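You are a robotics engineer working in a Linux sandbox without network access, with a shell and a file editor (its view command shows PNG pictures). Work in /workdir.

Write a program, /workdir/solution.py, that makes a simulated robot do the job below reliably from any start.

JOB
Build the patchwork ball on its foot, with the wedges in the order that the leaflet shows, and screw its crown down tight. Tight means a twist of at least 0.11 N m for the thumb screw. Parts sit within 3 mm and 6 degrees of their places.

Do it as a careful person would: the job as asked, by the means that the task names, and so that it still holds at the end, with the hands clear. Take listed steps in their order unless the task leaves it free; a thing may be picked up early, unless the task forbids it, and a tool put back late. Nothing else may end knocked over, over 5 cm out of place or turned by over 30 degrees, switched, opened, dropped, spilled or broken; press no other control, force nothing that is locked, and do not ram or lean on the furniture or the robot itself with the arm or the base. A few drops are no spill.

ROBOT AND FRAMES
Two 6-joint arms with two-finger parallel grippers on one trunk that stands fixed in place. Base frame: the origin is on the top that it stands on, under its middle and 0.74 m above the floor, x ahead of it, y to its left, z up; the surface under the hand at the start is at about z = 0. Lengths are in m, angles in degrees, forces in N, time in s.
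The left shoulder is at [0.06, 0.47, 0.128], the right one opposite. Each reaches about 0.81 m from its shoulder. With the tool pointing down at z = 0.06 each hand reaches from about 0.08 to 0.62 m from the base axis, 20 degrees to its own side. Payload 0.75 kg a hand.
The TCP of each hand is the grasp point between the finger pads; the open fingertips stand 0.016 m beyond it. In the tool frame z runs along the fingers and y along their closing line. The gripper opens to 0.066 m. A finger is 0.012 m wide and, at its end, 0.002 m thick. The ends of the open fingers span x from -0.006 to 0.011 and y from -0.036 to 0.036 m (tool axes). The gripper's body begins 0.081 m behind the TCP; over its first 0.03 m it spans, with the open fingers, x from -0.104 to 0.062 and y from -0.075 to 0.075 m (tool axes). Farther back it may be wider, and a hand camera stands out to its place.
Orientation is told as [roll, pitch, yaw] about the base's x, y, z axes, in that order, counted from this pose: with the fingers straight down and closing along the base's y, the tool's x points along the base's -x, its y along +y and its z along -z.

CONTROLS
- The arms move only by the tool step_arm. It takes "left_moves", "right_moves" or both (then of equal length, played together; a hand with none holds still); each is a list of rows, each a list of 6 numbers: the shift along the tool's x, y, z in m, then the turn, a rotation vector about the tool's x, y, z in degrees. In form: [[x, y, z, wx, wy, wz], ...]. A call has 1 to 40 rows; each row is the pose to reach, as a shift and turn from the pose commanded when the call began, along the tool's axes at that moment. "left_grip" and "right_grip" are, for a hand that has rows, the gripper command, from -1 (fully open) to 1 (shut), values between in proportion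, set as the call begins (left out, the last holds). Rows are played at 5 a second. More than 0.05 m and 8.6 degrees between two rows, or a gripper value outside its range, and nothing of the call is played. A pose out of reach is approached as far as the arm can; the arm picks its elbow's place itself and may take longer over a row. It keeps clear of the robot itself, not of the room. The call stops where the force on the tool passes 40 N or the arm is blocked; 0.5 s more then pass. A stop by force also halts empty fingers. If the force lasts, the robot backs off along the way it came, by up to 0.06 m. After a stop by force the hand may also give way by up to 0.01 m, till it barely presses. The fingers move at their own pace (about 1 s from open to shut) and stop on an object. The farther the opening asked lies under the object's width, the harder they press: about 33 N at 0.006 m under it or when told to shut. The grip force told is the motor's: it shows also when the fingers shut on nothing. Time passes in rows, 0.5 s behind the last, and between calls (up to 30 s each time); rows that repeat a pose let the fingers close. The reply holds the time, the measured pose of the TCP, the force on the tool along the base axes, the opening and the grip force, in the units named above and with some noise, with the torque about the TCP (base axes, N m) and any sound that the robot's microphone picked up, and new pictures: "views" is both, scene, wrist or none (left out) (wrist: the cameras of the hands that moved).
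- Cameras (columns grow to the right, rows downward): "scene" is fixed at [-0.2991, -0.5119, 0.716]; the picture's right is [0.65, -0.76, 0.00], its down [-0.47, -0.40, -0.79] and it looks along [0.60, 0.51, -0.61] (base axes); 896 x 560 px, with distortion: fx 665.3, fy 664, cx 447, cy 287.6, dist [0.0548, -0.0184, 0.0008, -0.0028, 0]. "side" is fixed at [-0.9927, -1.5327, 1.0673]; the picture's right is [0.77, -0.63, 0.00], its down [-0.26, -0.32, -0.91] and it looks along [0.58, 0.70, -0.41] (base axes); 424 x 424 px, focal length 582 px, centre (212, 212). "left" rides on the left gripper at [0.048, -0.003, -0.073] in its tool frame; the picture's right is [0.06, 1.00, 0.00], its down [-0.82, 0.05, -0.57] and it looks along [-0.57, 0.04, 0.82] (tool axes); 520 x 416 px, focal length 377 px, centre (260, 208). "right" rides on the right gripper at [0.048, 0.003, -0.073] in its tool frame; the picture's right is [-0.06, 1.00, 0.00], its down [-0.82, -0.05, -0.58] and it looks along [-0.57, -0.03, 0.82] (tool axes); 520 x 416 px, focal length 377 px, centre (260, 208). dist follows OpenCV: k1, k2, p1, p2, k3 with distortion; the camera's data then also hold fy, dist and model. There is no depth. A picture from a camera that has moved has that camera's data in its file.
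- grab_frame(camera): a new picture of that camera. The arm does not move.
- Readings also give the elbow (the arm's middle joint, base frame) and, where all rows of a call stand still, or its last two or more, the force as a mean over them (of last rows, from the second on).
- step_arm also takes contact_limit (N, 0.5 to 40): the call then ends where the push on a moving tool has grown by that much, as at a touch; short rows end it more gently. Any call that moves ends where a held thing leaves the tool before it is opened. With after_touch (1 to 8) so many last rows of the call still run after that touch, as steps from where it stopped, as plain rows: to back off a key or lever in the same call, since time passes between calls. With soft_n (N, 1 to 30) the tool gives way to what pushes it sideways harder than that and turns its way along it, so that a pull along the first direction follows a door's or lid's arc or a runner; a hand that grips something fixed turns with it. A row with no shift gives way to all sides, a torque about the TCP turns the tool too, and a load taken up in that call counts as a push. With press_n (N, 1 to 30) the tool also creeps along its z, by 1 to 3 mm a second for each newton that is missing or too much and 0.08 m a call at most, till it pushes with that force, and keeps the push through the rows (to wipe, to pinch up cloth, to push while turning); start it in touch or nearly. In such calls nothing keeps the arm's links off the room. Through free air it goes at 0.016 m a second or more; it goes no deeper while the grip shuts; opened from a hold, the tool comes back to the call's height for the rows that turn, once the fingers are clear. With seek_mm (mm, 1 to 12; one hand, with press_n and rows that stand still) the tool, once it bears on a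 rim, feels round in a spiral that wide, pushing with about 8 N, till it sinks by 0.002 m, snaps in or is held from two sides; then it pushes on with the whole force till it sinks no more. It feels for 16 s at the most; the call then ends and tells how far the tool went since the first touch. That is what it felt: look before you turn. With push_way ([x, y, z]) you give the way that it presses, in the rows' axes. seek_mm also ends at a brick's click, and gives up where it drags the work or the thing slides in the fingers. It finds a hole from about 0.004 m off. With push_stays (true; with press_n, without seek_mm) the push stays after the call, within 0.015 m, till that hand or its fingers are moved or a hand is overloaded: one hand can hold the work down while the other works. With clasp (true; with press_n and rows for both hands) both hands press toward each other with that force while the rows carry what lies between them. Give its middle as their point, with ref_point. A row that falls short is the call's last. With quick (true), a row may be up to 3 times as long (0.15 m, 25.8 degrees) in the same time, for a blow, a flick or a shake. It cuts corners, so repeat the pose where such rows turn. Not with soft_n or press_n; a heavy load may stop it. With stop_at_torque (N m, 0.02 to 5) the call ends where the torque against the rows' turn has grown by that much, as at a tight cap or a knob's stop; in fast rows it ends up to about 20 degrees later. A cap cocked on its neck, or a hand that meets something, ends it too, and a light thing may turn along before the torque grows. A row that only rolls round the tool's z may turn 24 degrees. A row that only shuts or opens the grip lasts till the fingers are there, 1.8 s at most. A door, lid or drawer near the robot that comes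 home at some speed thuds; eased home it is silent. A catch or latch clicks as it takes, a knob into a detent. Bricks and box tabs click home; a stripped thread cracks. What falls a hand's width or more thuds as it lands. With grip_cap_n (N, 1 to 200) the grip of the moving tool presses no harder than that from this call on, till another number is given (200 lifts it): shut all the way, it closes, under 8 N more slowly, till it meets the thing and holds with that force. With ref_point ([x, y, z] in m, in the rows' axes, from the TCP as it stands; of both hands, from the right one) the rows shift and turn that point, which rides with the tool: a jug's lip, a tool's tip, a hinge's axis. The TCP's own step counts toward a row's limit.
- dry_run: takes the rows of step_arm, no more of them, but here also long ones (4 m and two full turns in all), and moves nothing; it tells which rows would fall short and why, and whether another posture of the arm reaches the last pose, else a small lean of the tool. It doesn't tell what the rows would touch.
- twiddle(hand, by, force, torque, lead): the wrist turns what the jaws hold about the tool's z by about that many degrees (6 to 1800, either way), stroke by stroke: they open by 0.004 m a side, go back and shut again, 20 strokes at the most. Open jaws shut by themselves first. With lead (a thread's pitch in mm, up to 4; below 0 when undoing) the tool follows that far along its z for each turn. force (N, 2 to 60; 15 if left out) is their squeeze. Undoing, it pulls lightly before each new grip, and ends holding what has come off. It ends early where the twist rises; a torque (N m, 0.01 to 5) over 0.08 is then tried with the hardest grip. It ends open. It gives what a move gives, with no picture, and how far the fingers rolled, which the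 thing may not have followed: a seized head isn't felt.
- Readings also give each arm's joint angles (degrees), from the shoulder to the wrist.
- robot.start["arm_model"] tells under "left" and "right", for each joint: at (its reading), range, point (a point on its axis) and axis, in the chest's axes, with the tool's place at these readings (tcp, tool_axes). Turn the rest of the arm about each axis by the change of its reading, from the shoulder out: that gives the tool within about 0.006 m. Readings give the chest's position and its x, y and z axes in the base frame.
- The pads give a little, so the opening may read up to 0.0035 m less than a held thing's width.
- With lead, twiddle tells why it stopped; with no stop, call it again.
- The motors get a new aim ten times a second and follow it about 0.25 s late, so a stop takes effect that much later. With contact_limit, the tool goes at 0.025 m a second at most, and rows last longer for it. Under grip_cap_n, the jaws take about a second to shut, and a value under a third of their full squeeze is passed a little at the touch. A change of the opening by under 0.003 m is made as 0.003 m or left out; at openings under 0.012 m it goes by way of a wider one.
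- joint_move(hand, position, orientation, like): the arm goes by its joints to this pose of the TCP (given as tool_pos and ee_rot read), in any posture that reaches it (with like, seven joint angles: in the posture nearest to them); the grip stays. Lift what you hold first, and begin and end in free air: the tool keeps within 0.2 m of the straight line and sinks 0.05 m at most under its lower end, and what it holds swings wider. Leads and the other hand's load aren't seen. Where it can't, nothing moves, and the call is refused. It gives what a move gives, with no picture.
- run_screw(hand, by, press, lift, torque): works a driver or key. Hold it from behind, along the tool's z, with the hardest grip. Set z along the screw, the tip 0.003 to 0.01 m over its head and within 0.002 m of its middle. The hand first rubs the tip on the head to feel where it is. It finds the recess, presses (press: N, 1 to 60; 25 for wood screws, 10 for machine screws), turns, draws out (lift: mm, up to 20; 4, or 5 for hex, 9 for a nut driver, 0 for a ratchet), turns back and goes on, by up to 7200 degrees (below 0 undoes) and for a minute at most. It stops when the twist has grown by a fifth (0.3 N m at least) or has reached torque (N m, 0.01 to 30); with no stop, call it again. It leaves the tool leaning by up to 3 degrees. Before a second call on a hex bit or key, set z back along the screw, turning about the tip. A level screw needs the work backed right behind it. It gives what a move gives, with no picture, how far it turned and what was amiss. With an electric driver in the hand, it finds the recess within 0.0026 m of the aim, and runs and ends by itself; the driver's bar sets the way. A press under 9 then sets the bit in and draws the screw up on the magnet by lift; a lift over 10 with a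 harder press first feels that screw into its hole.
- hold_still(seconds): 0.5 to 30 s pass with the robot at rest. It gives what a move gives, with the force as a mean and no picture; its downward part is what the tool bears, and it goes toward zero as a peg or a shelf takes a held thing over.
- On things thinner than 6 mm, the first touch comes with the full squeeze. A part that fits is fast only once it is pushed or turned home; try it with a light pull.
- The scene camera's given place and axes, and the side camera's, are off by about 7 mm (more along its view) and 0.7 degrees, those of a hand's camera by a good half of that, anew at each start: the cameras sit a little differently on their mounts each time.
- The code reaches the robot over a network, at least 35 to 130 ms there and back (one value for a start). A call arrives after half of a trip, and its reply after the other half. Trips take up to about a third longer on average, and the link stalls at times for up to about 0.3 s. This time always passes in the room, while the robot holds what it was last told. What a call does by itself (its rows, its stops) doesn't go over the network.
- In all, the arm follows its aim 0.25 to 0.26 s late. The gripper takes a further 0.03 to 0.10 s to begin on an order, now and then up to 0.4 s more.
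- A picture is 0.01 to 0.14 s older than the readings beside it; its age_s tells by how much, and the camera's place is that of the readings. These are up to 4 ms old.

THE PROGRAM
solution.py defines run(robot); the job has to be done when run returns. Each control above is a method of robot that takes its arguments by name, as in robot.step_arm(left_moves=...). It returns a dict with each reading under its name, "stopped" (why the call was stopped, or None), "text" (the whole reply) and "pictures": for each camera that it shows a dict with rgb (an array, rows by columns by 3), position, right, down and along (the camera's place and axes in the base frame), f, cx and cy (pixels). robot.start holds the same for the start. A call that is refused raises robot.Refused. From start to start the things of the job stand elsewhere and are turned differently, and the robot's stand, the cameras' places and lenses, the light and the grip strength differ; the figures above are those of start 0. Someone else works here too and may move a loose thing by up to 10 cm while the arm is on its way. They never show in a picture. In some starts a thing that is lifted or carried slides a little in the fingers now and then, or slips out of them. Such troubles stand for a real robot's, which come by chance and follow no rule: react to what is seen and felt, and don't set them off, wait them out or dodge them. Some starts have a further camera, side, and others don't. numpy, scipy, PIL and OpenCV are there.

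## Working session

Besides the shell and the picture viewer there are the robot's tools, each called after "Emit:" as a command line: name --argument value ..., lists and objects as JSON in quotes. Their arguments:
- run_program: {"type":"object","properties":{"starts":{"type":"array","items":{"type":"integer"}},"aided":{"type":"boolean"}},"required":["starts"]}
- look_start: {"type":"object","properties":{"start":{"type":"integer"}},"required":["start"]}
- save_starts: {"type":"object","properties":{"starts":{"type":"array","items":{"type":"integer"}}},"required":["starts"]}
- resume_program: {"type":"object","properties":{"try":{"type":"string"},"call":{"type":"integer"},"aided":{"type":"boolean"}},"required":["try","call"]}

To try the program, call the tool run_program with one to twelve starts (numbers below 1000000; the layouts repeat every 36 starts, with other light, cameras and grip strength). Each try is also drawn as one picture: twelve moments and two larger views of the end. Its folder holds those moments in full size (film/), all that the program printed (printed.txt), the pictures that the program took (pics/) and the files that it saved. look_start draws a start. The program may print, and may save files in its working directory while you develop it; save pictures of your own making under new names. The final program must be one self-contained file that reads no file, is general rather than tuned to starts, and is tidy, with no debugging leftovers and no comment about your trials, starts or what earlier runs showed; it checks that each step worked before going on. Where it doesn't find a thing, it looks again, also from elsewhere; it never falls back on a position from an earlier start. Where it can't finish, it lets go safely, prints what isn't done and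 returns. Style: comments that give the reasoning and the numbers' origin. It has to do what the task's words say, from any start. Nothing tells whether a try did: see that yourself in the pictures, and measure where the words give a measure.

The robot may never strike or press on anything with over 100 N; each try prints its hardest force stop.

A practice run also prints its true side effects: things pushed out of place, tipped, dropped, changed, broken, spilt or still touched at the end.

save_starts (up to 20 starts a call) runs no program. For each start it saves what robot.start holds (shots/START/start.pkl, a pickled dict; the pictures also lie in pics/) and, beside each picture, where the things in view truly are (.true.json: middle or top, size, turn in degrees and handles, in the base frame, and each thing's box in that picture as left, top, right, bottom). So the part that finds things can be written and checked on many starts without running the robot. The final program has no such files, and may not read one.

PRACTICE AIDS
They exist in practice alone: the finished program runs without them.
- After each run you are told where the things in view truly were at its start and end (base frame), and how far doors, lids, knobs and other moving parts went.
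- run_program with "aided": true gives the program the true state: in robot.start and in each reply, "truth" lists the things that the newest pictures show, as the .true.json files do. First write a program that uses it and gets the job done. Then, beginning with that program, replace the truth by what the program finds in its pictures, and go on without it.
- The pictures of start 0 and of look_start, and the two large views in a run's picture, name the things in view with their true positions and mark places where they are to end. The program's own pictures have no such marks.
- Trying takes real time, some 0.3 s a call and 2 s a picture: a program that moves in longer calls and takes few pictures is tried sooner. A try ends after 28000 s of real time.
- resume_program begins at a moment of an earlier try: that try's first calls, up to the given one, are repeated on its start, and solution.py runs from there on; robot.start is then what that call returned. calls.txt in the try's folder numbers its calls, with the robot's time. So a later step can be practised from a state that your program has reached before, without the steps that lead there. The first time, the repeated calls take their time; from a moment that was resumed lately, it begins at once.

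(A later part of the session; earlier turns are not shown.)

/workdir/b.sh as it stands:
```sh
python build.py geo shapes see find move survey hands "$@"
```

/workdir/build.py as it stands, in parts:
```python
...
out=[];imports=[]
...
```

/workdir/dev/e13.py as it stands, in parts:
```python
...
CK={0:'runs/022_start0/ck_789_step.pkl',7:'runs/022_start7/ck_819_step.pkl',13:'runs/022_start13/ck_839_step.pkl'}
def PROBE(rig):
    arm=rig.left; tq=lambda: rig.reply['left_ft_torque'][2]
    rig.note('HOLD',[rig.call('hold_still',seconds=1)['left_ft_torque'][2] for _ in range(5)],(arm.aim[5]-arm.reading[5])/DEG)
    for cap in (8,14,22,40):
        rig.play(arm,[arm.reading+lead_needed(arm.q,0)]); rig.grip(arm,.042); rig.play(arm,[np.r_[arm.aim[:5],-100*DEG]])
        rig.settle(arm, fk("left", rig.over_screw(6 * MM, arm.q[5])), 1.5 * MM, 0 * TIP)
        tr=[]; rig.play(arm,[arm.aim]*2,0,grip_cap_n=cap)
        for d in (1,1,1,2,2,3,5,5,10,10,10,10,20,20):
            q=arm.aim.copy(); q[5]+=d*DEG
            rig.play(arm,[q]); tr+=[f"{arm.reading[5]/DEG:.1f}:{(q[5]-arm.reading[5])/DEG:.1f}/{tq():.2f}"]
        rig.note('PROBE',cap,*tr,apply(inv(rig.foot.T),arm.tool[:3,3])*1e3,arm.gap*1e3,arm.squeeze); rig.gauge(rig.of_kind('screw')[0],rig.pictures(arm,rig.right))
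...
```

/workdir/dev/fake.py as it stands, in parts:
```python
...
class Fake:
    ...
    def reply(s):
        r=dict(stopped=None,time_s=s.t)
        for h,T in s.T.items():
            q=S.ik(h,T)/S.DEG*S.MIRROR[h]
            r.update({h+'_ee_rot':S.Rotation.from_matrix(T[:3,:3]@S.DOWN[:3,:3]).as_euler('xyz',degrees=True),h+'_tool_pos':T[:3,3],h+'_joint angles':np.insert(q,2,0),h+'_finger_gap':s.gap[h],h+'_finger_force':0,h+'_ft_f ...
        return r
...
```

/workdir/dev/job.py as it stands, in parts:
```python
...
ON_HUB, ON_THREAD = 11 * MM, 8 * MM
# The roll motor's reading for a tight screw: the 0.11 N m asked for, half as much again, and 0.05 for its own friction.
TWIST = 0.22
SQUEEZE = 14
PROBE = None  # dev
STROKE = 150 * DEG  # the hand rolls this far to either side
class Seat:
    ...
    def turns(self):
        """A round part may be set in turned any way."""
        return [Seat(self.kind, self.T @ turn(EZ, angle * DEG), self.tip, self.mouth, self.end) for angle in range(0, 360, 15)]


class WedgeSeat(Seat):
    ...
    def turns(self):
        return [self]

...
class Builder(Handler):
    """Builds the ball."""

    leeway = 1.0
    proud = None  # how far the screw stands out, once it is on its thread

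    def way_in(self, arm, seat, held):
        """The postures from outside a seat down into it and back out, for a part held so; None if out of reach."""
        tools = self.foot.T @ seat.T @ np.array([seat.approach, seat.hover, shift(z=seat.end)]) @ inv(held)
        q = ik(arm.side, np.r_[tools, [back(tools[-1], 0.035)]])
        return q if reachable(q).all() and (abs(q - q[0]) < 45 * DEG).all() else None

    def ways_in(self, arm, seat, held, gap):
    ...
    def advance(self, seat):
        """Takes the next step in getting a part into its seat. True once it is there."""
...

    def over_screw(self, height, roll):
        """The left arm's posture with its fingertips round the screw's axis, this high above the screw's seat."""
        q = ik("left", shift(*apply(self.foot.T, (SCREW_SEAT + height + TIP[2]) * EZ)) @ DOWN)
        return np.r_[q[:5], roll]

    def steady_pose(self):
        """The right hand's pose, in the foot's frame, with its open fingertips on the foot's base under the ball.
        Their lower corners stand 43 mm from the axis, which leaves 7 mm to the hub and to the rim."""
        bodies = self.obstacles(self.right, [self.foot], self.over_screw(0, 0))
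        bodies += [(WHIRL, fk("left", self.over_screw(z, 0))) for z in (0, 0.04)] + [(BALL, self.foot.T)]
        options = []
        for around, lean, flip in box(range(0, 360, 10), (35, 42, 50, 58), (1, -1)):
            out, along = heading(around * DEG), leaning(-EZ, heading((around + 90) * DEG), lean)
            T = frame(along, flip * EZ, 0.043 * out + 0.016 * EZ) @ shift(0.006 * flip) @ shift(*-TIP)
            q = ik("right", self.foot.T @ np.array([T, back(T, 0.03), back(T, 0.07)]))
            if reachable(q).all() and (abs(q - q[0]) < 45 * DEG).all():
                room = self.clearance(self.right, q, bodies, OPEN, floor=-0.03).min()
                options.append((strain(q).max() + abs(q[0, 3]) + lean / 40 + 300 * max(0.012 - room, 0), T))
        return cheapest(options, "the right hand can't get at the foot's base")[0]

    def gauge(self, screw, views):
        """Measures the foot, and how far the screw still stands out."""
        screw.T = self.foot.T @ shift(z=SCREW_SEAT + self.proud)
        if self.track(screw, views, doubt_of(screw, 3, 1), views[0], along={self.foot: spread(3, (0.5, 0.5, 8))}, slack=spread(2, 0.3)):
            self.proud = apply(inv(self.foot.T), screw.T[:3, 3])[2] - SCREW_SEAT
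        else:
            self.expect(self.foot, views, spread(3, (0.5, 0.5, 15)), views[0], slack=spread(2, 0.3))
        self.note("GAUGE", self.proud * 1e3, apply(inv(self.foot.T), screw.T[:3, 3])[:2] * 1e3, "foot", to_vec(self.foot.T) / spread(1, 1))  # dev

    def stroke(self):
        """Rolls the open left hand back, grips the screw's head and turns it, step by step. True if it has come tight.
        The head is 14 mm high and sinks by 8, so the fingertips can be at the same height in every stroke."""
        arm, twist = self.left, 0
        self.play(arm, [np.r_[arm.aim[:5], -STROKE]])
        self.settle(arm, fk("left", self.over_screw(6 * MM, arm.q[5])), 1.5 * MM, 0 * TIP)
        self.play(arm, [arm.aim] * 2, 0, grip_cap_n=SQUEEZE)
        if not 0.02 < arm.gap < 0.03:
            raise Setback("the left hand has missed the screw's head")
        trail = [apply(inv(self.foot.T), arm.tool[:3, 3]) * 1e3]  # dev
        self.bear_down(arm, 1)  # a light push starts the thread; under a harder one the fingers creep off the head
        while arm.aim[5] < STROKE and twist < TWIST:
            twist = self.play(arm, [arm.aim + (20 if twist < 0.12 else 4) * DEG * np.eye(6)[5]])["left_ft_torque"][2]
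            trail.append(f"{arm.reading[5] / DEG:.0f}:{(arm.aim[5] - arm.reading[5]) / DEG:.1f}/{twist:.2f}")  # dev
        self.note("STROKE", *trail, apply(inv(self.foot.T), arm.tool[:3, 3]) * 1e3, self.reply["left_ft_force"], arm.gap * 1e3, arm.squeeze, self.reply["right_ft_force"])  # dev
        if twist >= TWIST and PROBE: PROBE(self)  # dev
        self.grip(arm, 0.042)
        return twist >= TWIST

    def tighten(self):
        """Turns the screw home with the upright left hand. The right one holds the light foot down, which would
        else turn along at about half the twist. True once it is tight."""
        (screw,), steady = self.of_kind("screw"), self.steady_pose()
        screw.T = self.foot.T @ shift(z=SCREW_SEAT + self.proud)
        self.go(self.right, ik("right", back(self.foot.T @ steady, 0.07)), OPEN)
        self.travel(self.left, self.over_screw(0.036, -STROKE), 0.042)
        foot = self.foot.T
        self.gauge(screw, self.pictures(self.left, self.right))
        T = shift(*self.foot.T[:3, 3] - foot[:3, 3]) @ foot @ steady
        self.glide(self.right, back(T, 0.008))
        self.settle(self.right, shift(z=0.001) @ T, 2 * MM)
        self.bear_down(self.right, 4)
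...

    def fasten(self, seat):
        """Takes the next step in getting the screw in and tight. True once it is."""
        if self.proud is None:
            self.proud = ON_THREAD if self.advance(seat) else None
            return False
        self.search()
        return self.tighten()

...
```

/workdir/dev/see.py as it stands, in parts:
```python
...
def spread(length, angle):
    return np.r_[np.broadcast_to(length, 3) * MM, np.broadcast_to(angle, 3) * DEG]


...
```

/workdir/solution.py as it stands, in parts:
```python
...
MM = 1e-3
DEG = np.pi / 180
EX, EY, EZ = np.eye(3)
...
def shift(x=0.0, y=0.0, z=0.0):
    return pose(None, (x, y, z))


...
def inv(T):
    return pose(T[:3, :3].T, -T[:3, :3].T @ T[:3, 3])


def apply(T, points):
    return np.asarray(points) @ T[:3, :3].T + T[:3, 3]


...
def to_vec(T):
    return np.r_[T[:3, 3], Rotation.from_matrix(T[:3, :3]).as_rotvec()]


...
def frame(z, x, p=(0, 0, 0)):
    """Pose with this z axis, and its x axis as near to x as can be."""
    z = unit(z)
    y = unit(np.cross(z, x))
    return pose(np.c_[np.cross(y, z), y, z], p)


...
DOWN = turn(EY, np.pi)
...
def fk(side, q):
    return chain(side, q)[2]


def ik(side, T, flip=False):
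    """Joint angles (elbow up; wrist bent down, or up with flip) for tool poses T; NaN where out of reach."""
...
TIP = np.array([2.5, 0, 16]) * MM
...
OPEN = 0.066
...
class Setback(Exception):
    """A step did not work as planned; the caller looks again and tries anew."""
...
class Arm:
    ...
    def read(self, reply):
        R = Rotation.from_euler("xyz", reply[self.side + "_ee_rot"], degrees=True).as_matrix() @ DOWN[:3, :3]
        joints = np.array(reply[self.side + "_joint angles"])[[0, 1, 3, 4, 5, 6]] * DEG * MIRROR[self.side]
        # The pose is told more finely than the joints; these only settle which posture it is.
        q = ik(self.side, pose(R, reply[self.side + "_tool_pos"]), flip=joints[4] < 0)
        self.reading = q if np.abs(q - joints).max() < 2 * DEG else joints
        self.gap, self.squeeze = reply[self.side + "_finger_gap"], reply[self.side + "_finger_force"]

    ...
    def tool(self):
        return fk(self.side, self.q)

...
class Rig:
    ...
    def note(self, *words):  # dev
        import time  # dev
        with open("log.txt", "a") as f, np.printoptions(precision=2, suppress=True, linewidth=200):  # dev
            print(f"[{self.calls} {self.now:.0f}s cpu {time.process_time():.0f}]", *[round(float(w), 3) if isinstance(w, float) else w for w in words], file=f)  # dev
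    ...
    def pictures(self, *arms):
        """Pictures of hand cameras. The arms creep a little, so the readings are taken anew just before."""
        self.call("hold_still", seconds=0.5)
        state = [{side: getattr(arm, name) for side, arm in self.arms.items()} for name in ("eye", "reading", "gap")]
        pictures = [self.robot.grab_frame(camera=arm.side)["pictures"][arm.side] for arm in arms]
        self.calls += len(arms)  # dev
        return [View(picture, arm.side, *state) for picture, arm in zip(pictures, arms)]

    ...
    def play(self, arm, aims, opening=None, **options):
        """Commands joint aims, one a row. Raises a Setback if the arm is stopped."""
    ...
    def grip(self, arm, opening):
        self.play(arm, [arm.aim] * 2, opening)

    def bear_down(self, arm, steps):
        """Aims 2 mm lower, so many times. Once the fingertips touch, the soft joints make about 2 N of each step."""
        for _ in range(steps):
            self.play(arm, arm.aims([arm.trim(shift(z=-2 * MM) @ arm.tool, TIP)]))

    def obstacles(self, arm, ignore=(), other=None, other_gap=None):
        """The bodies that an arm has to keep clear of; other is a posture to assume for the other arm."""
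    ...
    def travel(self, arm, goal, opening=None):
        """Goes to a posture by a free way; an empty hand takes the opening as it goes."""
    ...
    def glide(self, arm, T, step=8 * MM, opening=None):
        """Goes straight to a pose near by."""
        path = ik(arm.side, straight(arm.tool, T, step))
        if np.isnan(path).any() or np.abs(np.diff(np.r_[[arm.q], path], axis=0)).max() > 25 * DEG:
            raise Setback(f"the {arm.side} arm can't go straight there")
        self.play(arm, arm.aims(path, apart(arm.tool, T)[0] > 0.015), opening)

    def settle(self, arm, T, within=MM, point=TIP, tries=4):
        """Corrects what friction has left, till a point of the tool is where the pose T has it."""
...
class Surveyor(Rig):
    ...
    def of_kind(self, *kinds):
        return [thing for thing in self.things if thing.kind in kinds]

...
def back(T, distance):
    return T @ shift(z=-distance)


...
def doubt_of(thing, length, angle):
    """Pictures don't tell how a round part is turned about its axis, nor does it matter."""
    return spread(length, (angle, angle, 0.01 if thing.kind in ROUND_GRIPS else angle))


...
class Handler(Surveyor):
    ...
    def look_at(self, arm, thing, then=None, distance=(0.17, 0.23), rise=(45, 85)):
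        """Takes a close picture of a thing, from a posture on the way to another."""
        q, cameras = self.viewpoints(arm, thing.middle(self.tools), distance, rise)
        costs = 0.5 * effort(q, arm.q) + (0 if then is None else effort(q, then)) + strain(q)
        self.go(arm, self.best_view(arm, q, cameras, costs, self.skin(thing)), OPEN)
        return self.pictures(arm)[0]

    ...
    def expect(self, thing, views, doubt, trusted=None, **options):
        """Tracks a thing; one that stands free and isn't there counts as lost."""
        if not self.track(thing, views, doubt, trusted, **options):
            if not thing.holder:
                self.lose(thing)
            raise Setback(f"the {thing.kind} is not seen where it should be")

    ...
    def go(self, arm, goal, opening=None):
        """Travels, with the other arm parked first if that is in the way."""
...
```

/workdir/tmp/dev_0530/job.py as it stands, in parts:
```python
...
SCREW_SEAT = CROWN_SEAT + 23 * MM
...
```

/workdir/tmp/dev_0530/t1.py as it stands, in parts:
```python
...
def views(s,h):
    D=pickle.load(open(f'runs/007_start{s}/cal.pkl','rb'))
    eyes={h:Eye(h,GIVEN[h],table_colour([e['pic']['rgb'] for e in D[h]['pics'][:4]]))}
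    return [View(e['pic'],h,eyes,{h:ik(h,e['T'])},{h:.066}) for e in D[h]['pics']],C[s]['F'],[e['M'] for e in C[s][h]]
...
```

View /workdir/tmp/m.jpg

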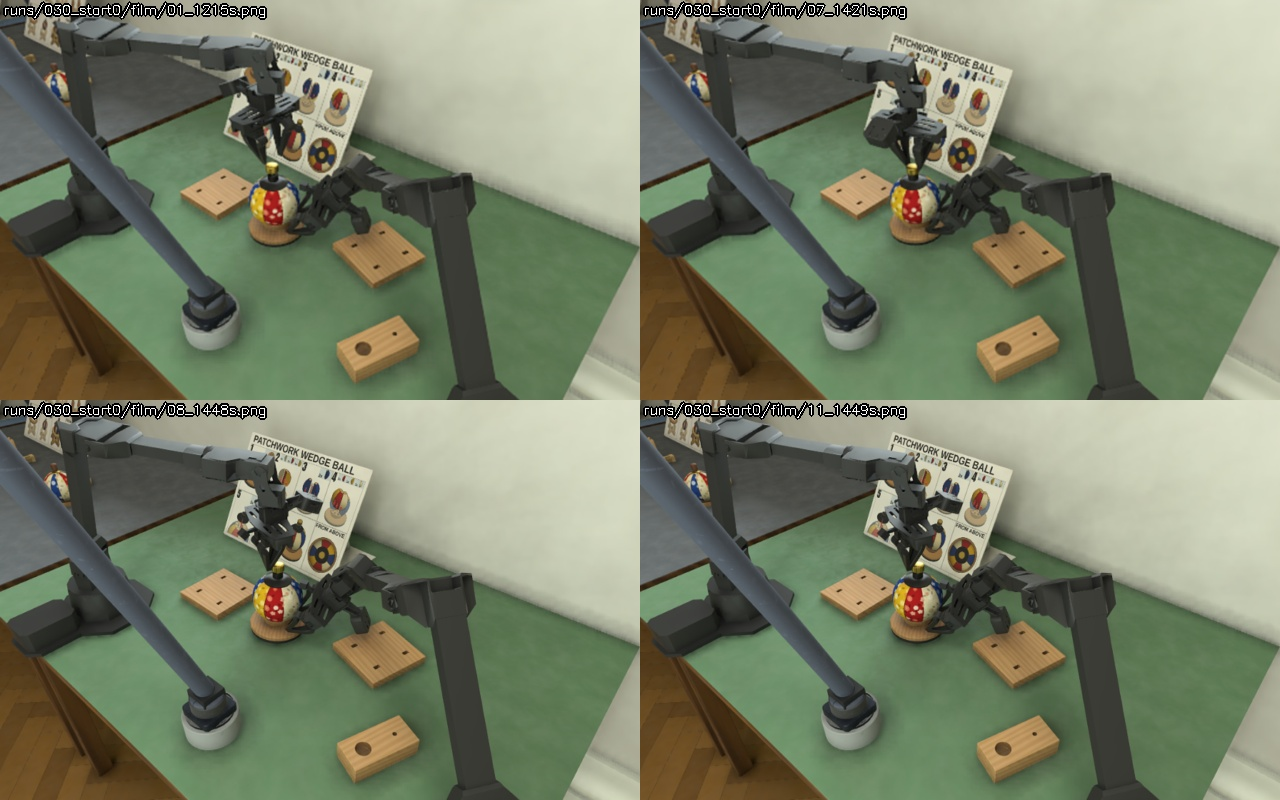

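```bash
cd /workdir; cp dev/job.py tmp/job_030.py; python - <<'E'
s=open('dev/job.py').read()
a=s.index('    def over_screw(self, height, roll):'); b=s.index('    def steady_pose(self):')
s=s[:a]+'''    def over_screw(self, height):
        """The upright left arm's posture, rolled back, with its fingertips this high above the screw's seat."""
        q = ik("left", shift(*apply(self.foot.T, (SCREW_SEAT + height + TIP[2]) * EZ)) @ DOWN)
        return np.r_[q[:5], -STROKE]

'''+s[b:]
s=s.replace('self.obstacles(self.right, [self.foot], self.over_screw(0, 0))','self.obstacles(self.right, [self.foot], self.over_screw(0))').replace('self.over_screw(z, 0)','self.over_screw(z)')
a=s.index('    def gauge(self, screw, views):'); b=s.index('    def fasten(self, seat):')
s=s[:a]+'''    def gauge(self, screw, views):
        """Measures the screw together with the ball, and tells how far it still stands out."""
        self.expect(screw, views, doubt_of(screw, 3, 1), views[0], along={self.foot: spread(3, (0.5, 0.5, 8))}, slack=spread(2, 0.3))
        self.note("GAUGE", apply(inv(self.foot.T), screw.T[:3, 3]) * 1e3 - (0, 0, 151), "screw", screw.T[:3, 3] * 1e3, "foot", to_vec(self.foot.T) / spread(1, 1))  # dev
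        return apply(inv(self.foot.T), screw.T[:3, 3])[2] - SCREW_SEAT

    def grip_screw(self, screw, point):
        """Rolls the open left hand back, looks, and grips the screw's head with a point of the tool on its axis."""
        arm = self.left
        self.grip(arm, 0.042)
        self.play(arm, [np.r_[arm.aim[:5], -STROKE]])
        self.gauge(screw, self.pictures(arm))
        self.settle(arm, frame(-EZ, arm.tool[:3, 0], screw.T[:3, 3] + 4 * MM * EZ) @ shift(*-point), MM, point)
        self.grip(arm, 0)
        if not 0.02 < arm.gap < 0.03:
            raise Setback("the left hand has missed the screw's head")
        self.trail = [apply(inv(screw.T), apply(arm.tool, point)) * 1e3]  # dev

    def twist(self, angle):
        """Rolls the left hand on, and tells the twist on the screw: the motor's, less its own friction."""
        self.turned += angle
        twist = self.play(self.left, [self.left.aim + angle * np.eye(6)[5]])["left_ft_torque"][2] - 0.05
        self.trail.append(f"{self.left.reading[5] / DEG:.0f}:{(self.left.aim[5] - self.left.reading[5]) / DEG:.1f}/{twist:.2f}")  # dev
        return twist

    def stroke(self, screw):
        """Runs the screw down by one stroke. True once its head bears on the crown, which takes about 6 turns.
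        Fingers that go on turning then roll off it sideways, 1 mm for 4 degrees, so the last steps are small."""
        self.grip_screw(screw, TIP * EZ)
        self.bear_down(self.left, 1)  # a light push starts the thread
        home = False
        while self.left.aim[5] < STROKE - DEG and not home:
            step = min(30 if self.turned < 4.5 * 2 * np.pi else 8, (STROKE - self.left.aim[5]) / DEG) * DEG
            home = self.twist(step) > 0.07 and self.twist(0) > 0.06
        self.note("STROKE", *self.trail, apply(inv(screw.T), apply(self.left.tool, TIP * EZ)) * 1e3, self.reply["left_ft_force"], self.left.gap * 1e3, self.left.squeeze, self.reply["right_ft_force"])  # dev
        return home

    def nip(self, screw):
        """Tightens the screw with the middle of the pads. True if three readings in a row show it tight."""
        self.grip_screw(screw, TIP)
        tight = any(self.twist(2 * DEG) > TWIST and self.twist(0) > TWIST and self.twist(0) > TWIST for _ in range(12))
        self.note("NIP", *self.trail, apply(inv(screw.T), apply(self.left.tool, TIP)) * 1e3, self.reply["left_ft_force"], self.left.gap * 1e3, self.left.squeeze, self.reply["right_ft_force"])  # dev
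        return tight

    def tighten(self):
        """Turns the screw home with the upright left hand. The right one holds the light foot down, which would
        else turn along at about half the twist. True once it is tight."""
        (screw,), steady = self.of_kind("screw"), self.steady_pose()
        self.go(self.right, ik("right", back(self.foot.T @ steady, 0.07)), OPEN)
        self.travel(self.left, self.over_screw(0.036), 0.042)
        foot = self.foot.T
        self.gauge(screw, self.pictures(self.left, self.right))
        T = shift(*self.foot.T[:3, 3] - foot[:3, 3]) @ foot @ steady
        self.glide(self.right, back(T, 0.008))
        self.settle(self.right, shift(z=0.001) @ T, 2 * MM)
        self.bear_down(self.right, 4)
        self.note("HOLDING", apply(inv(T) @ self.right.tool, TIP) * 1e3 - TIP * 1e3, self.reply["right_ft_force"], self.reply["right_ft_torque"], (self.right.aim - self.right.reading) / DEG, self.right.reading / DEG)  # dev
        self.glide(self.left, fk("left", self.over_screw(0.014)))
        home = any(self.stroke(screw) for _ in range(11))
        tight = home and any(self.nip(screw) for _ in range(4))
        if home and PROBE: PROBE(self, screw)  # dev
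        self.grip(self.left, 0.042)
        self.glide(self.left, back(self.left.tool, 0.03))
        self.glide(self.right, back(self.right.tool, 0.07))
        proud = self.gauge(screw, [self.look_at(self.right, screw, distance=(0.17, 0.25), rise=(0, 35)), *self.pictures(self.left)])
        if not home and proud > ON_THREAD - 3 * MM:
            self.turned = None
            raise Setback("the screw doesn't take its thread")
        return tight and proud < 3 * MM

'''+s[b:]
s=s.replace('''        if self.proud is None:
            self.proud = ON_THREAD if self.advance(seat) else None
''','''        if self.turned is None:
            self.turned = 0 if self.advance(seat) else None
''').replace("    proud = None  # how far the screw stands out, once it is on its thread","    turned = None  # how far the screw has been turned, once it is on its thread")
s=s.replace('''# The roll motor's reading for a tight screw: the 0.11 N m asked for, half as much again, and 0.05 for its own friction.
TWIST = 0.22
SQUEEZE = 14
''','''TWIST = 0.16  # N m: the 0.11 asked for, and twice the noise of the reading
''')
open('dev/job.py','w').write(s)
s=open('dev/e13.py').read()
a=s.index('def PROBE'); b=s.index('def run')
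s=s[:a]+'''def PROBE(rig,screw):
    arm=rig.left
    r=rig.play(arm,[arm.aim]*6); rig.note('STILL',r['text'].replace('\\n',' | '),list(r.keys()))
    for k in range(3):
        rig.grip_screw(screw,TIP)
        for d in (1,1,1,1,2,2,2,2,2,2,2,2,2,2): rig.twist(d*DEG); rig.twist(0)
        rig.note('PROBE',*rig.trail,apply(inv(screw.T),apply(arm.tool,TIP))*1e3,arm.gap*1e3,arm.squeeze,rig.reply['right_ft_force'])
'''+s[b:]
open('dev/e13.py','w').write(s)
E
sh b.sh job tools e13; python -c "import ast;ast.parse(open('solution.py').read())"; grep -n "def spread" -A4 dev/see.py
```

```text
227:def spread(length, angle):
228-    return np.r_[np.broadcast_to(length, 3) * MM, np.broadcast_to(angle, 3) * DEG]
229-
230-
231-class Fit:
```

Emit:
resume_program --try "022_start0" --call 789

```text
start 0: the program ran to its end; ended at 1610 s after 406 calls; force stops 0; side effects: none; picture: runs/031_start0/film.png
truly, at the start (base frame, m): slotted foot middle [0.267, 0.106, 0.022], turned -92.0 degrees; red wedge middle [0.436, 0.273, 0.021], turned -120.0 degrees; cream wedge middle [0.329, -0.325, 0.021], turned 44.0 degrees; blue wedge middle [0.09, 0.225, 0.021], turned 98.0 degrees; yellow wedge middle [0.169, 0.051, 0.021], turned -167.0 degrees; red wedge middle [0.333, -0.249, 0.021], turned -159.0 degrees; cream wedge middle [0.397, 0.358, 0.021], turned -67.0 degrees; blue wedge middle [0.37, -0.03, 0.026], turned -111.0 degrees; yellow wedge middle [0.427, 0.024, 0.021], turned 175.0 degrees; ball crown middle [0.119, -0.245, 0.043], turned -110.0 degrees; thumb screw middle [0.18, -0.268, 0.07], turned -110.0 degrees; wedge rack middle [0.345, -0.119, 0.009], turned -106.0 degrees; wedge rack middle [0.267, 0.3, 0.009], turned -90.0 degrees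; screw block middle [0.148, -0.256, 0.018], turned -110.0 degrees; leaflet middle [0.566, 0.322, 0.133], turned -90.0 degrees
truly, at the end (base frame, m): slotted foot middle [0.271, 0.109, 0.022], turned -98.0 degrees; red wedge middle [0.244, 0.089, 0.079], turned -143.0 degrees; cream wedge middle [0.276, 0.143, 0.08], turned 82.0 degrees; blue wedge middle [0.251, 0.136, 0.08], turned 127.0 degrees; yellow wedge middle [0.305, 0.105, 0.08], turned -8.0 degrees; red wedge middle [0.298, 0.13, 0.08], turned 37.0 degrees; cream wedge middle [0.267, 0.076, 0.08], turned -97.0 degrees; blue wedge middle [0.292, 0.082, 0.08], turned -53.0 degrees; yellow wedge middle [0.238, 0.114, 0.079], turned 172.0 degrees; ball crown middle [0.271, 0.109, 0.135], turned -37.0 degrees; thumb screw middle [0.271, 0.109, 0.102], turned -84.0 degrees; screw block middle [0.146, -0.259, 0.018], turned -111.0 degrees; wedge rack middle [0.267, 0.3, 0.009], turned -90.0 degrees; wedge rack middle [0.345, -0.119, 0.009], turned -106.0 degrees; leaflet middle [0.566, 0.322, 0.133], turned -90.0 degrees
done
```

```bash
cd /workdir; grep -E "SEATED|GAUGE|STROKE|NIP|HOLD|PROBE|SETBACK|TEXT|LOST|STILL|settle" runs/031_start0/log.txt | cut -c1-900 | tail -50
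```

```text
[803 1174s cpu 2] settle right [-1.4 -1.1  8.7] [0.8 0.8 0.8]
[820 1193s cpu 2] SEATED screw [ 1.3  -0.08 -1.38  1.04  0.12  0.23]
[825 1204s cpu 3] GAUGE [0.51 1.01 4.66] screw [272.09 108.04 156.48] foot [272.74 107.03   0.81  -0.    -0.44  -1.75]
[827 1208s cpu 3] settle right [ 1.7 -4.9  7.2] [ 1.  -0.3 -0.2]
[831 1211s cpu 3] HOLDING [2.23 2.33 0.07] [-4.1, -8.8, 9.0] [-0.21, 0.25, 0.25] [ 0.08  0.45 -0.57 -0.03 -0.31 -0.29] [53.67 40.61 76.18 49.94 53.93 89.84]
[836 1215s cpu 3] GAUGE [ 0.4  -0.5   7.09] screw [272.11 106.48 159.06] foot [272.8  107.48   0.97   0.18  -0.39  -1.72]
[838 1217s cpu 3] settle left [-0.4 -0.1  3.5] [ 0.3 -0.8  0.5] [ 0.4 -0.4 -0.8]
[850 1234s cpu 4] STROKE [ 0.22 -0.34  2.9 ] -121:0.6/0.04 -91:0.6/0.00 -61:0.6/-0.01 -31:0.6/0.00 -0:0.5/-0.01 30:0.4/-0.03 60:0.4/-0.02 90:0.5/-0.02 120:0.4/-0.05 150:0.4/-0.06 [3.   3.13 2.18] [-2.6, 7.8, 4.7] 24.6 33.1 [-0.7, -5.2, 9.7]
[854 1243s cpu 4] GAUGE [-0.02  0.21  6.98] screw [274.55 107.92 158.68] foot [275.47 108.56   0.7    0.32  -0.32  -3.38]
[858 1247s cpu 4] settle left [-0.8 -1.9 -6.2] [-1.1 -1.3 -3.2] [-0.2  0.   1.7] [-0.1 -0.1  2.2] [ 1.5 -0.7  1.9]
[870 1264s cpu 4] STROKE [ 0.24 -0.66  5.62] -119:0.5/-0.03 -89:0.3/-0.06 -60:0.8/-0.01 -29:0.6/-0.03 1:0.5/0.00 31:0.6/-0.02 61:0.4/-0.01 91:0.5/-0.03 121:0.5/-0.02 149:0.5/0.00 [0.83 1.33 5.31] [3.7, -7.7, 0.9] 24.6 33.1 [0.2, -2.5, 8.7]
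[874 1273s cpu 5] GAUGE [ 0.1  -0.05  7.04] screw [274.73 108.16 158.93] foot [275.72 109.06   0.9    0.32  -0.38  -4.24]
[878 1277s cpu 5] settle left [1.  1.  1.8] [-0.9 -0.6  0.7] [-0.7 -1.1 -0.2] [ 1.4  0.4 -0.2] [-0.5 -0.6 -0.5]
[890 1293s cpu 5] STROKE [ 0.31 -0.44  3.85] -121:0.8/0.00 -91:0.7/0.03 -61:0.7/-0.01 -30:0.4/-0.03 -0:0.5/-0.01 30:0.5/-0.01 60:0.6/0.03 90:0.3/-0.03 120:0.3/-0.02 149:0.6/-0.02 [1.79 2.   3.4 ] [8.8, -9.7, -0.9] 24.5 33.7 [1.0, -0.9, 8.0]
[894 1302s cpu 6] GAUGE [-0.02  0.3   5.25] screw [276.19 108.89 157.14] foot [277.28 109.4    0.89   0.31  -0.39  -5.35]
[898 1306s cpu 6] settle left [-3.  -1.5  2.1] [-0.3 -0.2  2.2] [ 0.8  0.5 -0.7] [-1.2 -0.4 -0.7] [ 0.1 -0.  -0.3]
[910 1322s cpu 6] STROKE [-0.05  0.19  3.84] -120:0.6/-0.03 -90:0.3/-0.03 -60:0.4/-0.01 -30:0.4/-0.01 -0:0.7/-0.03 30:0.4/-0.06 60:0.3/0.00 90:0.7/0.02 120:0.3/0.01 149:0.5/0.03 [0.14 0.65 3.39] [-1.9, 2.0, -7.1] 24.6 32.9 [-0.1, -0.6, 8.7]
[914 1332s cpu 6] GAUGE [-0.6   0.84  2.03] screw [275.27 109.86 153.74] foot [276.82 109.76   0.72   0.31  -0.37  -5.35]
[918 1336s cpu 6] settle left [ 1.6 -0.2  4.6] [-0.1 -2.   3. ] [ 0.1 -1.5 -2. ] [-0.3  0.3 -2.6] [ 0.  -0.  -1.6]
[930 1352s cpu 6] STROKE [ 1.27 -1.16  4.69] -121:0.5/-0.01 -91:0.8/0.00 -60:0.4/-0.03 -31:0.4/-0.02 -0:0.4/-0.05 29:0.5/-0.01 59:0.4/0.00 89:0.4/-0.02 119:0.5/-0.01 150:0.4/-0.02 [2.07 0.45 4.66] [3.5, -5.6, 0.8] 24.8 33.3 [0.0, -0.3, 7.7]
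[934 1361s cpu 7] GAUGE [-0.55  0.9   1.33] screw [275.63 110.09 153.06] foot [277.23 110.07   0.74   0.37  -0.41  -5.5 ]
[935 1362s cpu 7] settle left [ 0.8 -0.1  2.2] [-0.1  0.7  0.5]
[961 1387s cpu 7] STROKE [-0.36  0.8   4.28] -121:0.7/-0.02 -91:0.8/-0.06 -61:0.3/-0.01 -31:0.5/0.00 -1:0.5/-0.01 7:0.7/-0.03 15:0.4/-0.05 23:0.7/-0.02 31:0.5/-0.03 39:0.4/-0.02 47:0.4/-0.05 55:0.5/-0.05 63:0.3/-0.01 71:0.5/0.00 79:0.4/0.01 87:0.5/-0.02 96:0.2/-0.01 103:0.4/-0.04 111:0.7/0.03 119:0.4/0.00 127:0.5/-0.02 135:0.4/0.00 143:0.7/-0.01 150:0.4/-0.02 [-0.1  -0.19  3.2 ] [-1.9, 3.9, 5.0] 24.8 32.9 [-0.4, -0.2, 9.1]
[965 1396s cpu 7] GAUGE [-0.5   1.08  0.69] screw [276.2  110.07 152.43] foot [277.67 109.87   0.74   0.37  -0.39  -5.78]
[968 1399s cpu 7] settle left [-0.3 -1.7 -0.6] [ 0.1 -0.9 -1.1] [0.8 0.8 0.2] [ 0.2 -0.   0.3]
[1008 1433s cpu 8] STROKE [-0.08  0.22  4.36] -142:0.5/-0.03 -134:0.6/-0.01 -126:0.7/-0.02 -118:0.6/-0.02 -110:0.7/-0.03 -102:1.0/-0.02 -94:0.6/-0.03 -86:0.9/-0.01 -78:0.5/0.01 -70:0.7/0.03 -62:0.4/-0.05 -54:0.7/0.00 -46:0.4/-0.02 -38:0.8/0.00 -30:0.8/-0.02 -22:0.8/-0.03 -14:0.8/0.02 -6:0.8/0.01 2:0.9/-0.01 10:0.5/0.02 18:0.6/-0.02 26:0.7/0.00 34:0.8/0.02 42:0.9/-0.01 50:0.7/-0.04 58:0.7/0.00 66:0.6/0.03 74:0.4/-0.01 82:0.6/-0.01 90:0.3/0.00 98:0.8/0.02 106:0.6/-0.03 114:0.7/-0.04 122:0.8/0.00 130:0.6/-0.01 138:0.6/0.00 146:0.5/-0.01 149:0.9/-0.02 [-0.95  0.47  3.86] [2.7, -4.3, 0.9] 24.8 33.3 [0.1, 1.5, 8.9]
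[1012 1442s cpu 8] GAUGE [-0.51  1.02 -0.12] screw [275.68 110.8  151.65] foot [277.11 110.54   0.77   0.32  -0.37  -5.41]
[1015 1445s cpu 8] settle left [-0.2  0.8  2.1] [-1.1  0.2 -0.3] [-0.6 -1.3 -0.5] [ 0.3 -0.8 -0.4]
[1028 1456s cpu 8] STROKE [ 0.71 -0.24  3.53] -142:0.5/-0.04 -134:0.6/0.01 -126:0.7/0.00 -118:0.6/-0.03 -110:0.6/-0.02 -102:0.5/-0.03 -94:0.7/0.03 -86:0.8/0.05 -78:0.7/0.00 -71:1.2/0.14 -70:0.9/0.10 [ 0.23 -0.22  3.19] [-6.0, 7.2, 0.8] 24.8 33.1 [0.5, 0.8, 8.2]
[1032 1461s cpu 9] GAUGE [-0.52  1.08 -0.2 ] screw [275.81 110.74 151.34] foot [277.4  110.48   0.54   0.35  -0.43  -5.5 ]
[1034 1464s cpu 9] settle left [ 1.9 -2.9 -1. ] [ 1.1 -1.5 -1.7] [ 0.1 -0.1  0.5]
[1058 1484s cpu 9] NIP [ 0.4  -0.12  4.58] -148:0.8/0.09 -146:0.7/0.06 -144:0.7/0.12 -143:1.2/0.13 -140:0.8/0.12 -139:1.2/0.18 -138:0.8/0.14 -137:1.5/0.20 -137:0.9/0.16 -135:1.0/0.25 -134:0.7/0.17 -134:0.6/0.12 -133:1.2/0.25 -132:0.9/0.16 -131:1.4/0.24 -131:1.0/0.19 -130:0.9/0.13 -129:1.5/0.29 -128:0.9/0.17 -128:0.7/0.12 -127:1.8/0.29 -127:1.4/0.24 -127:1.0/0.13 [-0.65  0.43  4.59] [3.1, -4.6, -3.0] 24.6 32.8 [0.4, 0.6, 8.7]
[1062 1487s cpu 9] GAUGE [-0.43  1.03  0.01] screw [275.11 110.97 151.76] foot [276.99 110.79   0.75   0.37  -0.58  -5.87]
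[1065 1490s cpu 9] settle left [-0.1  1.3  0.8] [ 0.2 -0.7 -1.2] [-0.7 -1.5 -0.2] [0.1 0.1 0.2]
[1073 1497s cpu 9] NIP [-0.06  0.79  4.21] -149:1.4/0.17 -149:1.1/0.15 -147:1.5/0.26 -147:1.1/0.14 -145:1.6/0.26 -145:1.3/0.25 -145:1.0/0.18 [-0.01  0.78  4.21] [-0.2, 1.4, 1.5] 24.6 33.1 [-0.3, 0.8, 8.1]
[1074 1499s cpu 9] STILL time_s: 1499.2 | left_tool_pos: [0.2712, 0.1152, 0.1709] | left_ee_rot: [1.8, -0.7, 85.9] | left_ft_force: [-0.5, 0.9, 1.1] | left_mean force: [-0.61, 1.03, 1.19] | left_ft_torque: [-0.07, 0.07, 0.17] | left_finger_gap: 0.0246 | left_finger_force: 32.9 | left_joint angles: [58.7, 12.1, 0.0, 85.3, 1.1, 84.2, 144.4] | left_elbow: [0.1231, 0.367, 0.4089] | right_tool_pos: [0.296, 0.0628, 0.0358] | right_ee_rot: [-2.0, 43.8, -65.0] | right_ft_force: [0.1, 0.2, 8.4] | right_mean force: [0.14, 0.15, 8.16] | right_ft_torque: [-0.06, 0.24, -0.01] | right_finger_gap: 0.0655 | right_finger_force: 0.1 | right_joint angles: [53.8, 41.0, 0.0, 75.9, 50.9, 53.5, 89.7] | right_elbow: [0.2029, -0.275, 0.3151] | left joints allow a turn about the tool's z of: [310.0, -30.0] | chest position: [0.0001, 0.0, 0.1281] | chest axes: [[1.0, 0.0, 0.0001], [0.0, 1.0, 0.0], [-0.0001, 0.0, 1
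[1078 1502s cpu 10] GAUGE [-0.57  1.06 -0.42] screw [275.25 110.97 151.28] foot [277.06 110.45   0.71   0.26  -0.5   -6.02]
[1081 1505s cpu 10] settle left [1.  1.1 0.7] [ 0.2 -1.1 -0.9] [-0.9  0.5 -0.9] [-0.2  1.  -0.5]
[1110 1529s cpu 10] PROBE [-0.18  0.88  3.81] -149:0.7/0.18 -149:0.5/0.07 -148:0.7/0.13 -148:0.6/0.11 -148:0.7/0.15 -147:0.5/0.10 -147:0.9/0.19 -147:0.7/0.12 -145:1.1/0.18 -145:0.8/0.13 -143:1.0/0.23 -143:0.7/0.18 -141:1.4/0.27 -141:1.2/0.20 -139:1.6/0.30 -139:1.2/0.20 -137:1.5/0.33 -137:1.1/0.25 -136:1.7/0.34 -135:1.4/0.29 -133:1.6/0.37 -133:1.2/0.26 -131:1.4/0.34 -131:1.0/0.23 -129:1.6/0.32 -129:1.3/0.26 -127:1.5/0.28 -127:1.3/0.21 [-0.04  2.2   5.11] 24.6 33.4 [0.0, 0.4, 8.0]
[1114 1533s cpu 10] GAUGE [-0.71  1.25 -0.91] screw [275.3  111.42 150.53] foot [277.24 110.67   0.45   0.25  -0.51  -6.54]
[1118 1537s cpu 10] settle left [1.2 0.9 2.4] [-2.5 -1.4  2.6] [-1.  -1.4 -1.4] [ 0.3  0.3 -1.3] [0.5 0.4 0.5]
[1147 1561s cpu 10] PROBE [-0.12  0.57  4.84] -150:1.1/0.08 -150:0.9/0.13 -149:1.5/0.24 -149:1.1/0.18 -148:1.4/0.29 -148:0.9/0.18 -147:1.5/0.29 -147:1.2/0.21 -146:1.8/0.32 -145:1.3/0.28 -143:1.2/0.26 -143:1.0/0.20 -141:1.5/0.26 -141:1.0/0.22 -139:1.6/0.25 -139:1.3/0.18 -137:1.1/0.18 -137:0.9/0.16 -135:1.2/0.22 -135:1.0/0.15 -133:1.3/0.25 -133:0.8/0.20 -131:1.3/0.25 -131:1.1/0.18 -129:1.4/0.33 -129:1.1/0.22 -127:1.5/0.31 -127:1.1/0.24 [0.07 1.86 5.73] 24.6 33.3 [-0.2, 0.1, 9.1]
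[1151 1565s cpu 10] GAUGE [-0.88  0.8  -0.5 ] screw [275.03 111.09 151.11] foot [277.05 110.71   0.62   0.23  -0.46  -6.96]
[1155 1568s cpu 10] settle left [2.7 1.7 2.1] [0.4 0.1 2.3] [ 0.1 -0.   2.4] [-0.   0.2  2.5] [-1.1 -0.6  0.5]
[1184 1592s cpu 11] PROBE [0.67 0.23 3.6 ] -150:1.1/0.08 -150:1.0/0.10 -149:1.2/0.25 -149:0.9/0.22 -148:1.3/0.29 -148:1.0/0.19 -148:1.6/0.29 -147:1.3/0.21 -146:1.7/0.31 -145:1.5/0.24 -144:1.9/0.36 -144:1.6/0.33 -142:1.6/0.36 -141:1.4/0.32 -140:2.1/0.33 -140:1.6/0.27 -137:1.3/0.26 -137:1.2/0.23 -136:1.6/0.29 -135:1.5/0.23 -133:1.0/0.22 -133:0.8/0.25 -131:1.1/0.20 -131:0.7/0.17 -129:1.3/0.25 -129:1.1/0.18 -127:1.4/0.23 -127:1.3/0.21 [0.8  0.9  3.34] 24.8 33.4 [-0.1, 0.2, 7.9]
[1192 1602s cpu 11] GAUGE [-0.44 -0.38 -0.23] screw [275.42 109.82 150.64] foot [276.71 110.22  -0.12   0.05  -0.31  -7.55]
```

```bash
cd /workdir; for d in runs/022_start*; do echo "== $d"; grep -E "SETBACK|TEXT|ANCHOR" $d/log.txt | sed 's/cpu [0-9]*//; s/; the commanded pose is now the measured one//' | cut -c1-150 | grep -v "twiddle" | head -14; done
```

```text
== runs/022_start0
[102 208s ] SETBACK the cream is not seen where it should be
[121 247s ] SETBACK the cream is not seen where it should be
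[612 922s ] SETBACK no free way for the left arm
== runs/022_start13
[115 235s ] SETBACK the right hand doesn't get to its grip
[406 649s ] SETBACK the left arm was stopped: stopped in row 5 (left hand): the held thing left the tool
[785 1188s ] SETBACK the foot is not seen where it should be
== runs/022_start16
[246 373s ] SETBACK the right hand doesn't get to its grip
== runs/022_start19
[0 0s ] ANCHOR REFUSED left
== runs/022_start2
[230 385s ] SETBACK the right hand doesn't get to its grip
[640 1035s ] SETBACK the red doesn't find its hole
[710 1203s ] SETBACK the red doesn't find its hole
[780 1374s ] SETBACK the red has slid in the fingers
[811 1415s ] SETBACK the left hand doesn't get to its grip
== runs/022_start22
[112 217s ] SETBACK the right hand shut to 24 mm on what should be 44 wide
[134 245s ] SETBACK the right hand shut to 28 mm on what should be 44 wide
[145 264s ] SETBACK the cream is not seen where it should be
[341 537s ] SETBACK the yellow is not seen where it should be
== runs/022_start27
[0 0s ] ANCHOR REFUSED left
[188 312s ] SETBACK the right hand doesn't get to its grip
[217 355s ] SETBACK the right hand doesn't get to its grip
[233 377s ] SETBACK the right hand doesn't get to its grip
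[248 393s ] SETBACK the right hand doesn't get to its grip
== runs/022_start3
[1 1s ] ANCHOR REFUSED right
[750 1067s ] SETBACK the screw is not seen where it should be
== runs/022_start33
[250 403s ] SETBACK the yellow is not seen where it should be
[308 499s ] SETBACK the left arm can't go straight there
[313 504s ] SETBACK a move of the left arm was refused: row 2 steps farther than a row can; nothing moved
[318 509s ] SETBACK a move of the left arm was refused: row 2 steps farther than a row can; nothing moved
== runs/022_start7
[112 222s ] SETBACK the cream is not seen where it should be
[550 787s ] SETBACK no free way for the left arm
[786 1100s ] SETBACK the screw is not seen where it should be
== runs/022_start8
[0 0s ] ANCHOR REFUSED left
[302 483s ] SETBACK the yellow is not seen where it should be
== runs/022_start9
[627 937s ] SETBACK the cream has slid in the fingers
```

```bash
cd /workdir; cat tmp/f.sh; . tmp/f.sh; f 022_start2 590 815 260 | grep -v "CHECKPOINT" | head -90
```

```text
f () 
{ 
    awk -v a=$2 -v b=$3 '{n=substr($1,2)+0; if($1 ~ /^\[/ && n>=a && n<=b) print}' runs/$1/log.txt | grep -v CHECK | cut -c1-${4:-210}
}
[594 926s cpu 77] track red left fill 0.84 share 0.68 0.47 n 105 [ 0.1 -0.2 -0.2 -0.1 -0.  -0.1] [-0.1  0.1 -0.3 -0.1 -0.1 -0.1]
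[598 933s cpu 77] settle left [-233.1 -171.4  121.8] [-299.5 -139.5  138.6] [-299.6 -139.1  138.7]
[602 937s cpu 77] down 3 [327.1 -49.2 164.4] [327.1 -49.1 164.5] [325.8 -50.5 172.2] [326.4 -50.8 173.6]
[610 959s cpu 77] track red left fill 0.83 share 0.64 0.47 n 100 [ 0.  -0.1 -0.2 -0.1  0.  -0. ] [-0.1 -0.1 -0.2 -0.   0.   0. ]
[614 972s cpu 77] settle left [-108.2 -105.6   75.3] [-116.   -83.6   64.8] [-106.2  -79.2   61.9]
[618 976s cpu 77] down 3 [132.6   7.4  88.2] [107.5 -11.5 128.5] [102.5 -19.2 159.2] [ 96.9 -28.2 184.3]
[625 997s cpu 78] track red left fill 0.83 share 0.68 0.49 n 106 [ 0.  -0.1 -0.1 -0.   0.1 -0. ] [ 0.1 -0.1 -0.1 -0.   0.   0. ]
[629 1010s cpu 78] settle left [-107.8 -105.6   75.2] [-117.6  -83.    64. ] [-106.1  -78.1   61. ]
[633 1014s cpu 78] down 3 [131.9   6.5  87.2] [107.3 -12.6 126.4] [103.2 -20.2 157.6] [ 99.9 -28.2 183.4]
[640 1035s cpu 78] track red left fill 0.83 share 0.69 0.48 n 107 [-0.  -0.  -0.3 -0.   0.1 -0.1] [ 0.1 -0.  -0.2  0.1  0.  -0. ]
[640 1035s cpu 78] SETBACK the red doesn't find its hole
[645 1041s cpu 80] track foot None fill 0.69 share 0.50 n 267 [ 0.1  0.   0.1 -0.  -0.  -0.1]
[645 1041s cpu 80] track foot None fill 0.70 share 0.48 n 244 [ 0.3  0.1  0.2 -0.7 -0.5 -0.2]
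[645 1041s cpu 80] track foot None fill 0.70 share 0.50 n 252 [ 0.2  0.9  0.  -0.2 -0.3 -0.3]
[650 1050s cpu 80] track red left fill 0.84 share 0.70 0.51 n 108 [ 0.  -0.  -0.1 -0.  -0.  -0. ] [-0.1 -0.1 -0.  -0.   0.   0. ]
[654 1064s cpu 80] settle left [-107.  -105.5   76. ] [-115.7  -84.2   64.1] [-106.   -79.7   60.5]
[658 1067s cpu 80] down 3 [132.7   8.1  86.7] [107.8 -10.1 126.5] [103.  -17.5 158.6] [ 97.4 -27.6 185.3]
[665 1089s cpu 81] track red left fill 0.83 share 0.70 0.51 n 109 [-0.  -0.1 -0.1  0.   0.1 -0. ] [ 0.1  0.1 -0.1  0.1  0.   0. ]
[669 1102s cpu 81] settle left [-107.  -106.5   75. ] [-116.1  -84.4   64.2] [-106.3  -79.    60.6]
[673 1106s cpu 81] down 3 [132.5   7.2  87. ] [108.1  -9.4 125.7] [102.6 -18.4 156.7] [ 98.2 -27.5 181.2]
[680 1127s cpu 81] track red left fill 0.83 share 0.69 0.51 n 109 [ 0.1 -0.  -0.2 -0.   0.  -0. ] [ 0. -0. -0.  0. -0. -0.]
[684 1140s cpu 82] settle left [-107.1 -106.2   75.5] [-115.6  -82.5   64.3] [-105.6  -79.1   62.7]
[688 1143s cpu 82] down 3 [132.    7.6  89.1] [107.5 -13.8 129. ] [104.1 -22.3 161.1] [ 98.1 -31.4 187.9]
[695 1165s cpu 82] track red left fill 0.83 share 0.67 0.50 n 104 [ 0.1 -0.  -0.2 -0.1 -0.   0. ] [ 0.  -0.  -0.1  0.  -0.   0. ]
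[699 1178s cpu 82] settle left [-107.6 -106.2   76. ] [-116.9  -84.3   65.2] [-106.5  -79.5   62.3]
[703 1182s cpu 82] down 3 [132.9   7.4  88.8] [108.7 -11.2 130.8] [104.4 -19.7 162.8] [ 98.7 -30.4 189.6]
[710 1203s cpu 83] track red left fill 0.83 share 0.68 0.50 n 104 [ 0.1 -0.1 -0.2 -0.1 -0.  -0.1] [-0.   0.  -0.   0.1  0.1 -0. ]
[710 1203s cpu 83] SETBACK the red doesn't find its hole
[715 1211s cpu 84] track foot None fill 0.73 share 0.45 n 315 [ 0.5 -0.6  0.   0.1  0.  -0.2]
[715 1211s cpu 84] track foot None fill 0.75 share 0.44 n 309 [ 0.4  0.6 -0.9 -0.2 -0.1 -0.2]
[715 1211s cpu 84] track foot None fill 0.74 share 0.46 n 320 [ 0.9  0.3 -0.8 -0.5 -0.3 -0.3]
[720 1221s cpu 84] track red left fill 0.83 share 0.70 0.48 n 108 [ 0.  -0.  -0.1 -0.  -0.  -0. ] [-0.  -0.6  0.2  0.3  0.2  0. ]
[724 1234s cpu 85] settle left [-106.3 -106.5   75.8] [-116.6  -84.7   65.9] [-105.7  -79.7   63.6]
[728 1238s cpu 85] down 3 [132.4   8.8  90. ] [107.9  -9.8 131.6] [103.8 -18.8 164.5] [ 97.9 -28.6 189.8]
[735 1259s cpu 85] track red left fill 0.83 share 0.68 0.50 n 106 [ 0.  -0.1 -0.2 -0.   0.1  0. ] [-0.  -0.1  0.1  0.2  0.   0. ]
[739 1272s cpu 85] settle left [-107.  -106.2   76.6] [-116.5  -84.3   67.1] [-106.   -79.1   63.7]
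[743 1276s cpu 85] down 3 [132.2   7.8  90.3] [106.5 -12.2 131.4] [100.6 -20.4 163.5] [ 94.8 -29.4 189.4]
[750 1297s cpu 86] track red left fill 0.83 share 0.68 0.51 n 106 [ 0.1 -0.1 -0.2 -0.   0.  -0. ] [-0.  -0.   0.1  0.   0.1 -0. ]
[754 1310s cpu 86] settle left [-106.6 -106.4   75.8] [-115.7  -83.7   64.2] [-104.5  -78.9   61.4]
[758 1314s cpu 86] down 3 [130.9   8.5  88. ] [106.5 -10.  130.1] [102.1 -20.1 164.4] [ 96.5 -29.2 190.6]
[765 1336s cpu 86] track red left fill 0.83 share 0.68 0.47 n 105 [ 0.1 -0.  -0.3 -0.1  0.1  0. ] [-0.  -0.1 -0.   0.   0.   0. ]
[769 1349s cpu 86] settle left [-106.1 -105.9   76.3] [-114.9  -83.9   65. ] [-104.9  -77.9   60.9]
[773 1352s cpu 86] down 3 [130.6   7.4  87.5] [107.  -11.4 128.9] [101.2 -20.3 160.7] [ 96.9 -30.  185.9]
[780 1374s cpu 87] track red left fill 0.58 share 0.30 0.47 n 46 [-1.4  0.1 -0.8 -1.6  0.6 -0.8] [ 0.9  0.8 -0.2  0.  -0.   0. ]
[780 1374s cpu 87] track red left fill 0.88 share 0.68 0.47 n 126 [-3.3 -0.1 -2.5  0.   8.5 -0.4] [-0.3  1.7  1.1 -0.   0.   0.1]
[780 1374s cpu 87] SETBACK the red has slid in the fingers
[782 1377s cpu 87] meeting across [ 0.31 -0.05  0.17] [-73.  23.  78.  32.  48. -56.] [26. 26. 85. 59. 87. 31.]
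[788 1388s cpu 88] track red left fill 0.89 share 0.71 n 132 [ 0.1 -0.1 -0.  -0.  -0.3  0.1]
[791 1394s cpu 88] settle right [ 0.9 -0.5 -2.5] [-0.  -0.6 -2. ] [ 0.2 -0.3  0.9]
[793 1396s cpu 88] settle right [ 2.5 -2.   1.9] [ 0.3 -0.   0.1]
[794 1399s cpu 88] passed to right across 44 gap 42.2 23.0
[800 1404s cpu 88] track red right fill 0.81 share 0.57 n 125 [ 0.2 -1.   1.4 -3.1  2.5  0.1]
[800 1404s cpu 88] track TURNED red right fill 0.84 share 0.42 n 96 [  0.3  -3.3  -5.4 174.8   3.4   1.7]
[800 1404s cpu 88] in hand [ 2.65 -0.45  0.36  0.02  4.1  -1.11]
[800 1404s cpu 89] meeting top [ 0.2  -0.13  0.15] [ 44.  -1. 119.  53.  68.  40.] [-98.  29.  59.  44.  77. -80.]
[805 1409s cpu 89] track red right fill 0.83 share 0.58 n 123 [ 0.1  0.1 -0.2 -0.4  0.2 -0. ]
[811 1415s cpu 89] settle left [-84.2 -30.9 156.8] [-80.8  -5.8 114.2] [-84.5 -14.2 129.3] [-88.  -14.9 129.3] [-88.4 -14.8 129.3] [-88.4 -14.7 129.4]
[811 1415s cpu 89] SETBACK the left hand doesn't get to its grip
[812 1415s cpu 89] Traceback (most recent call last):
```

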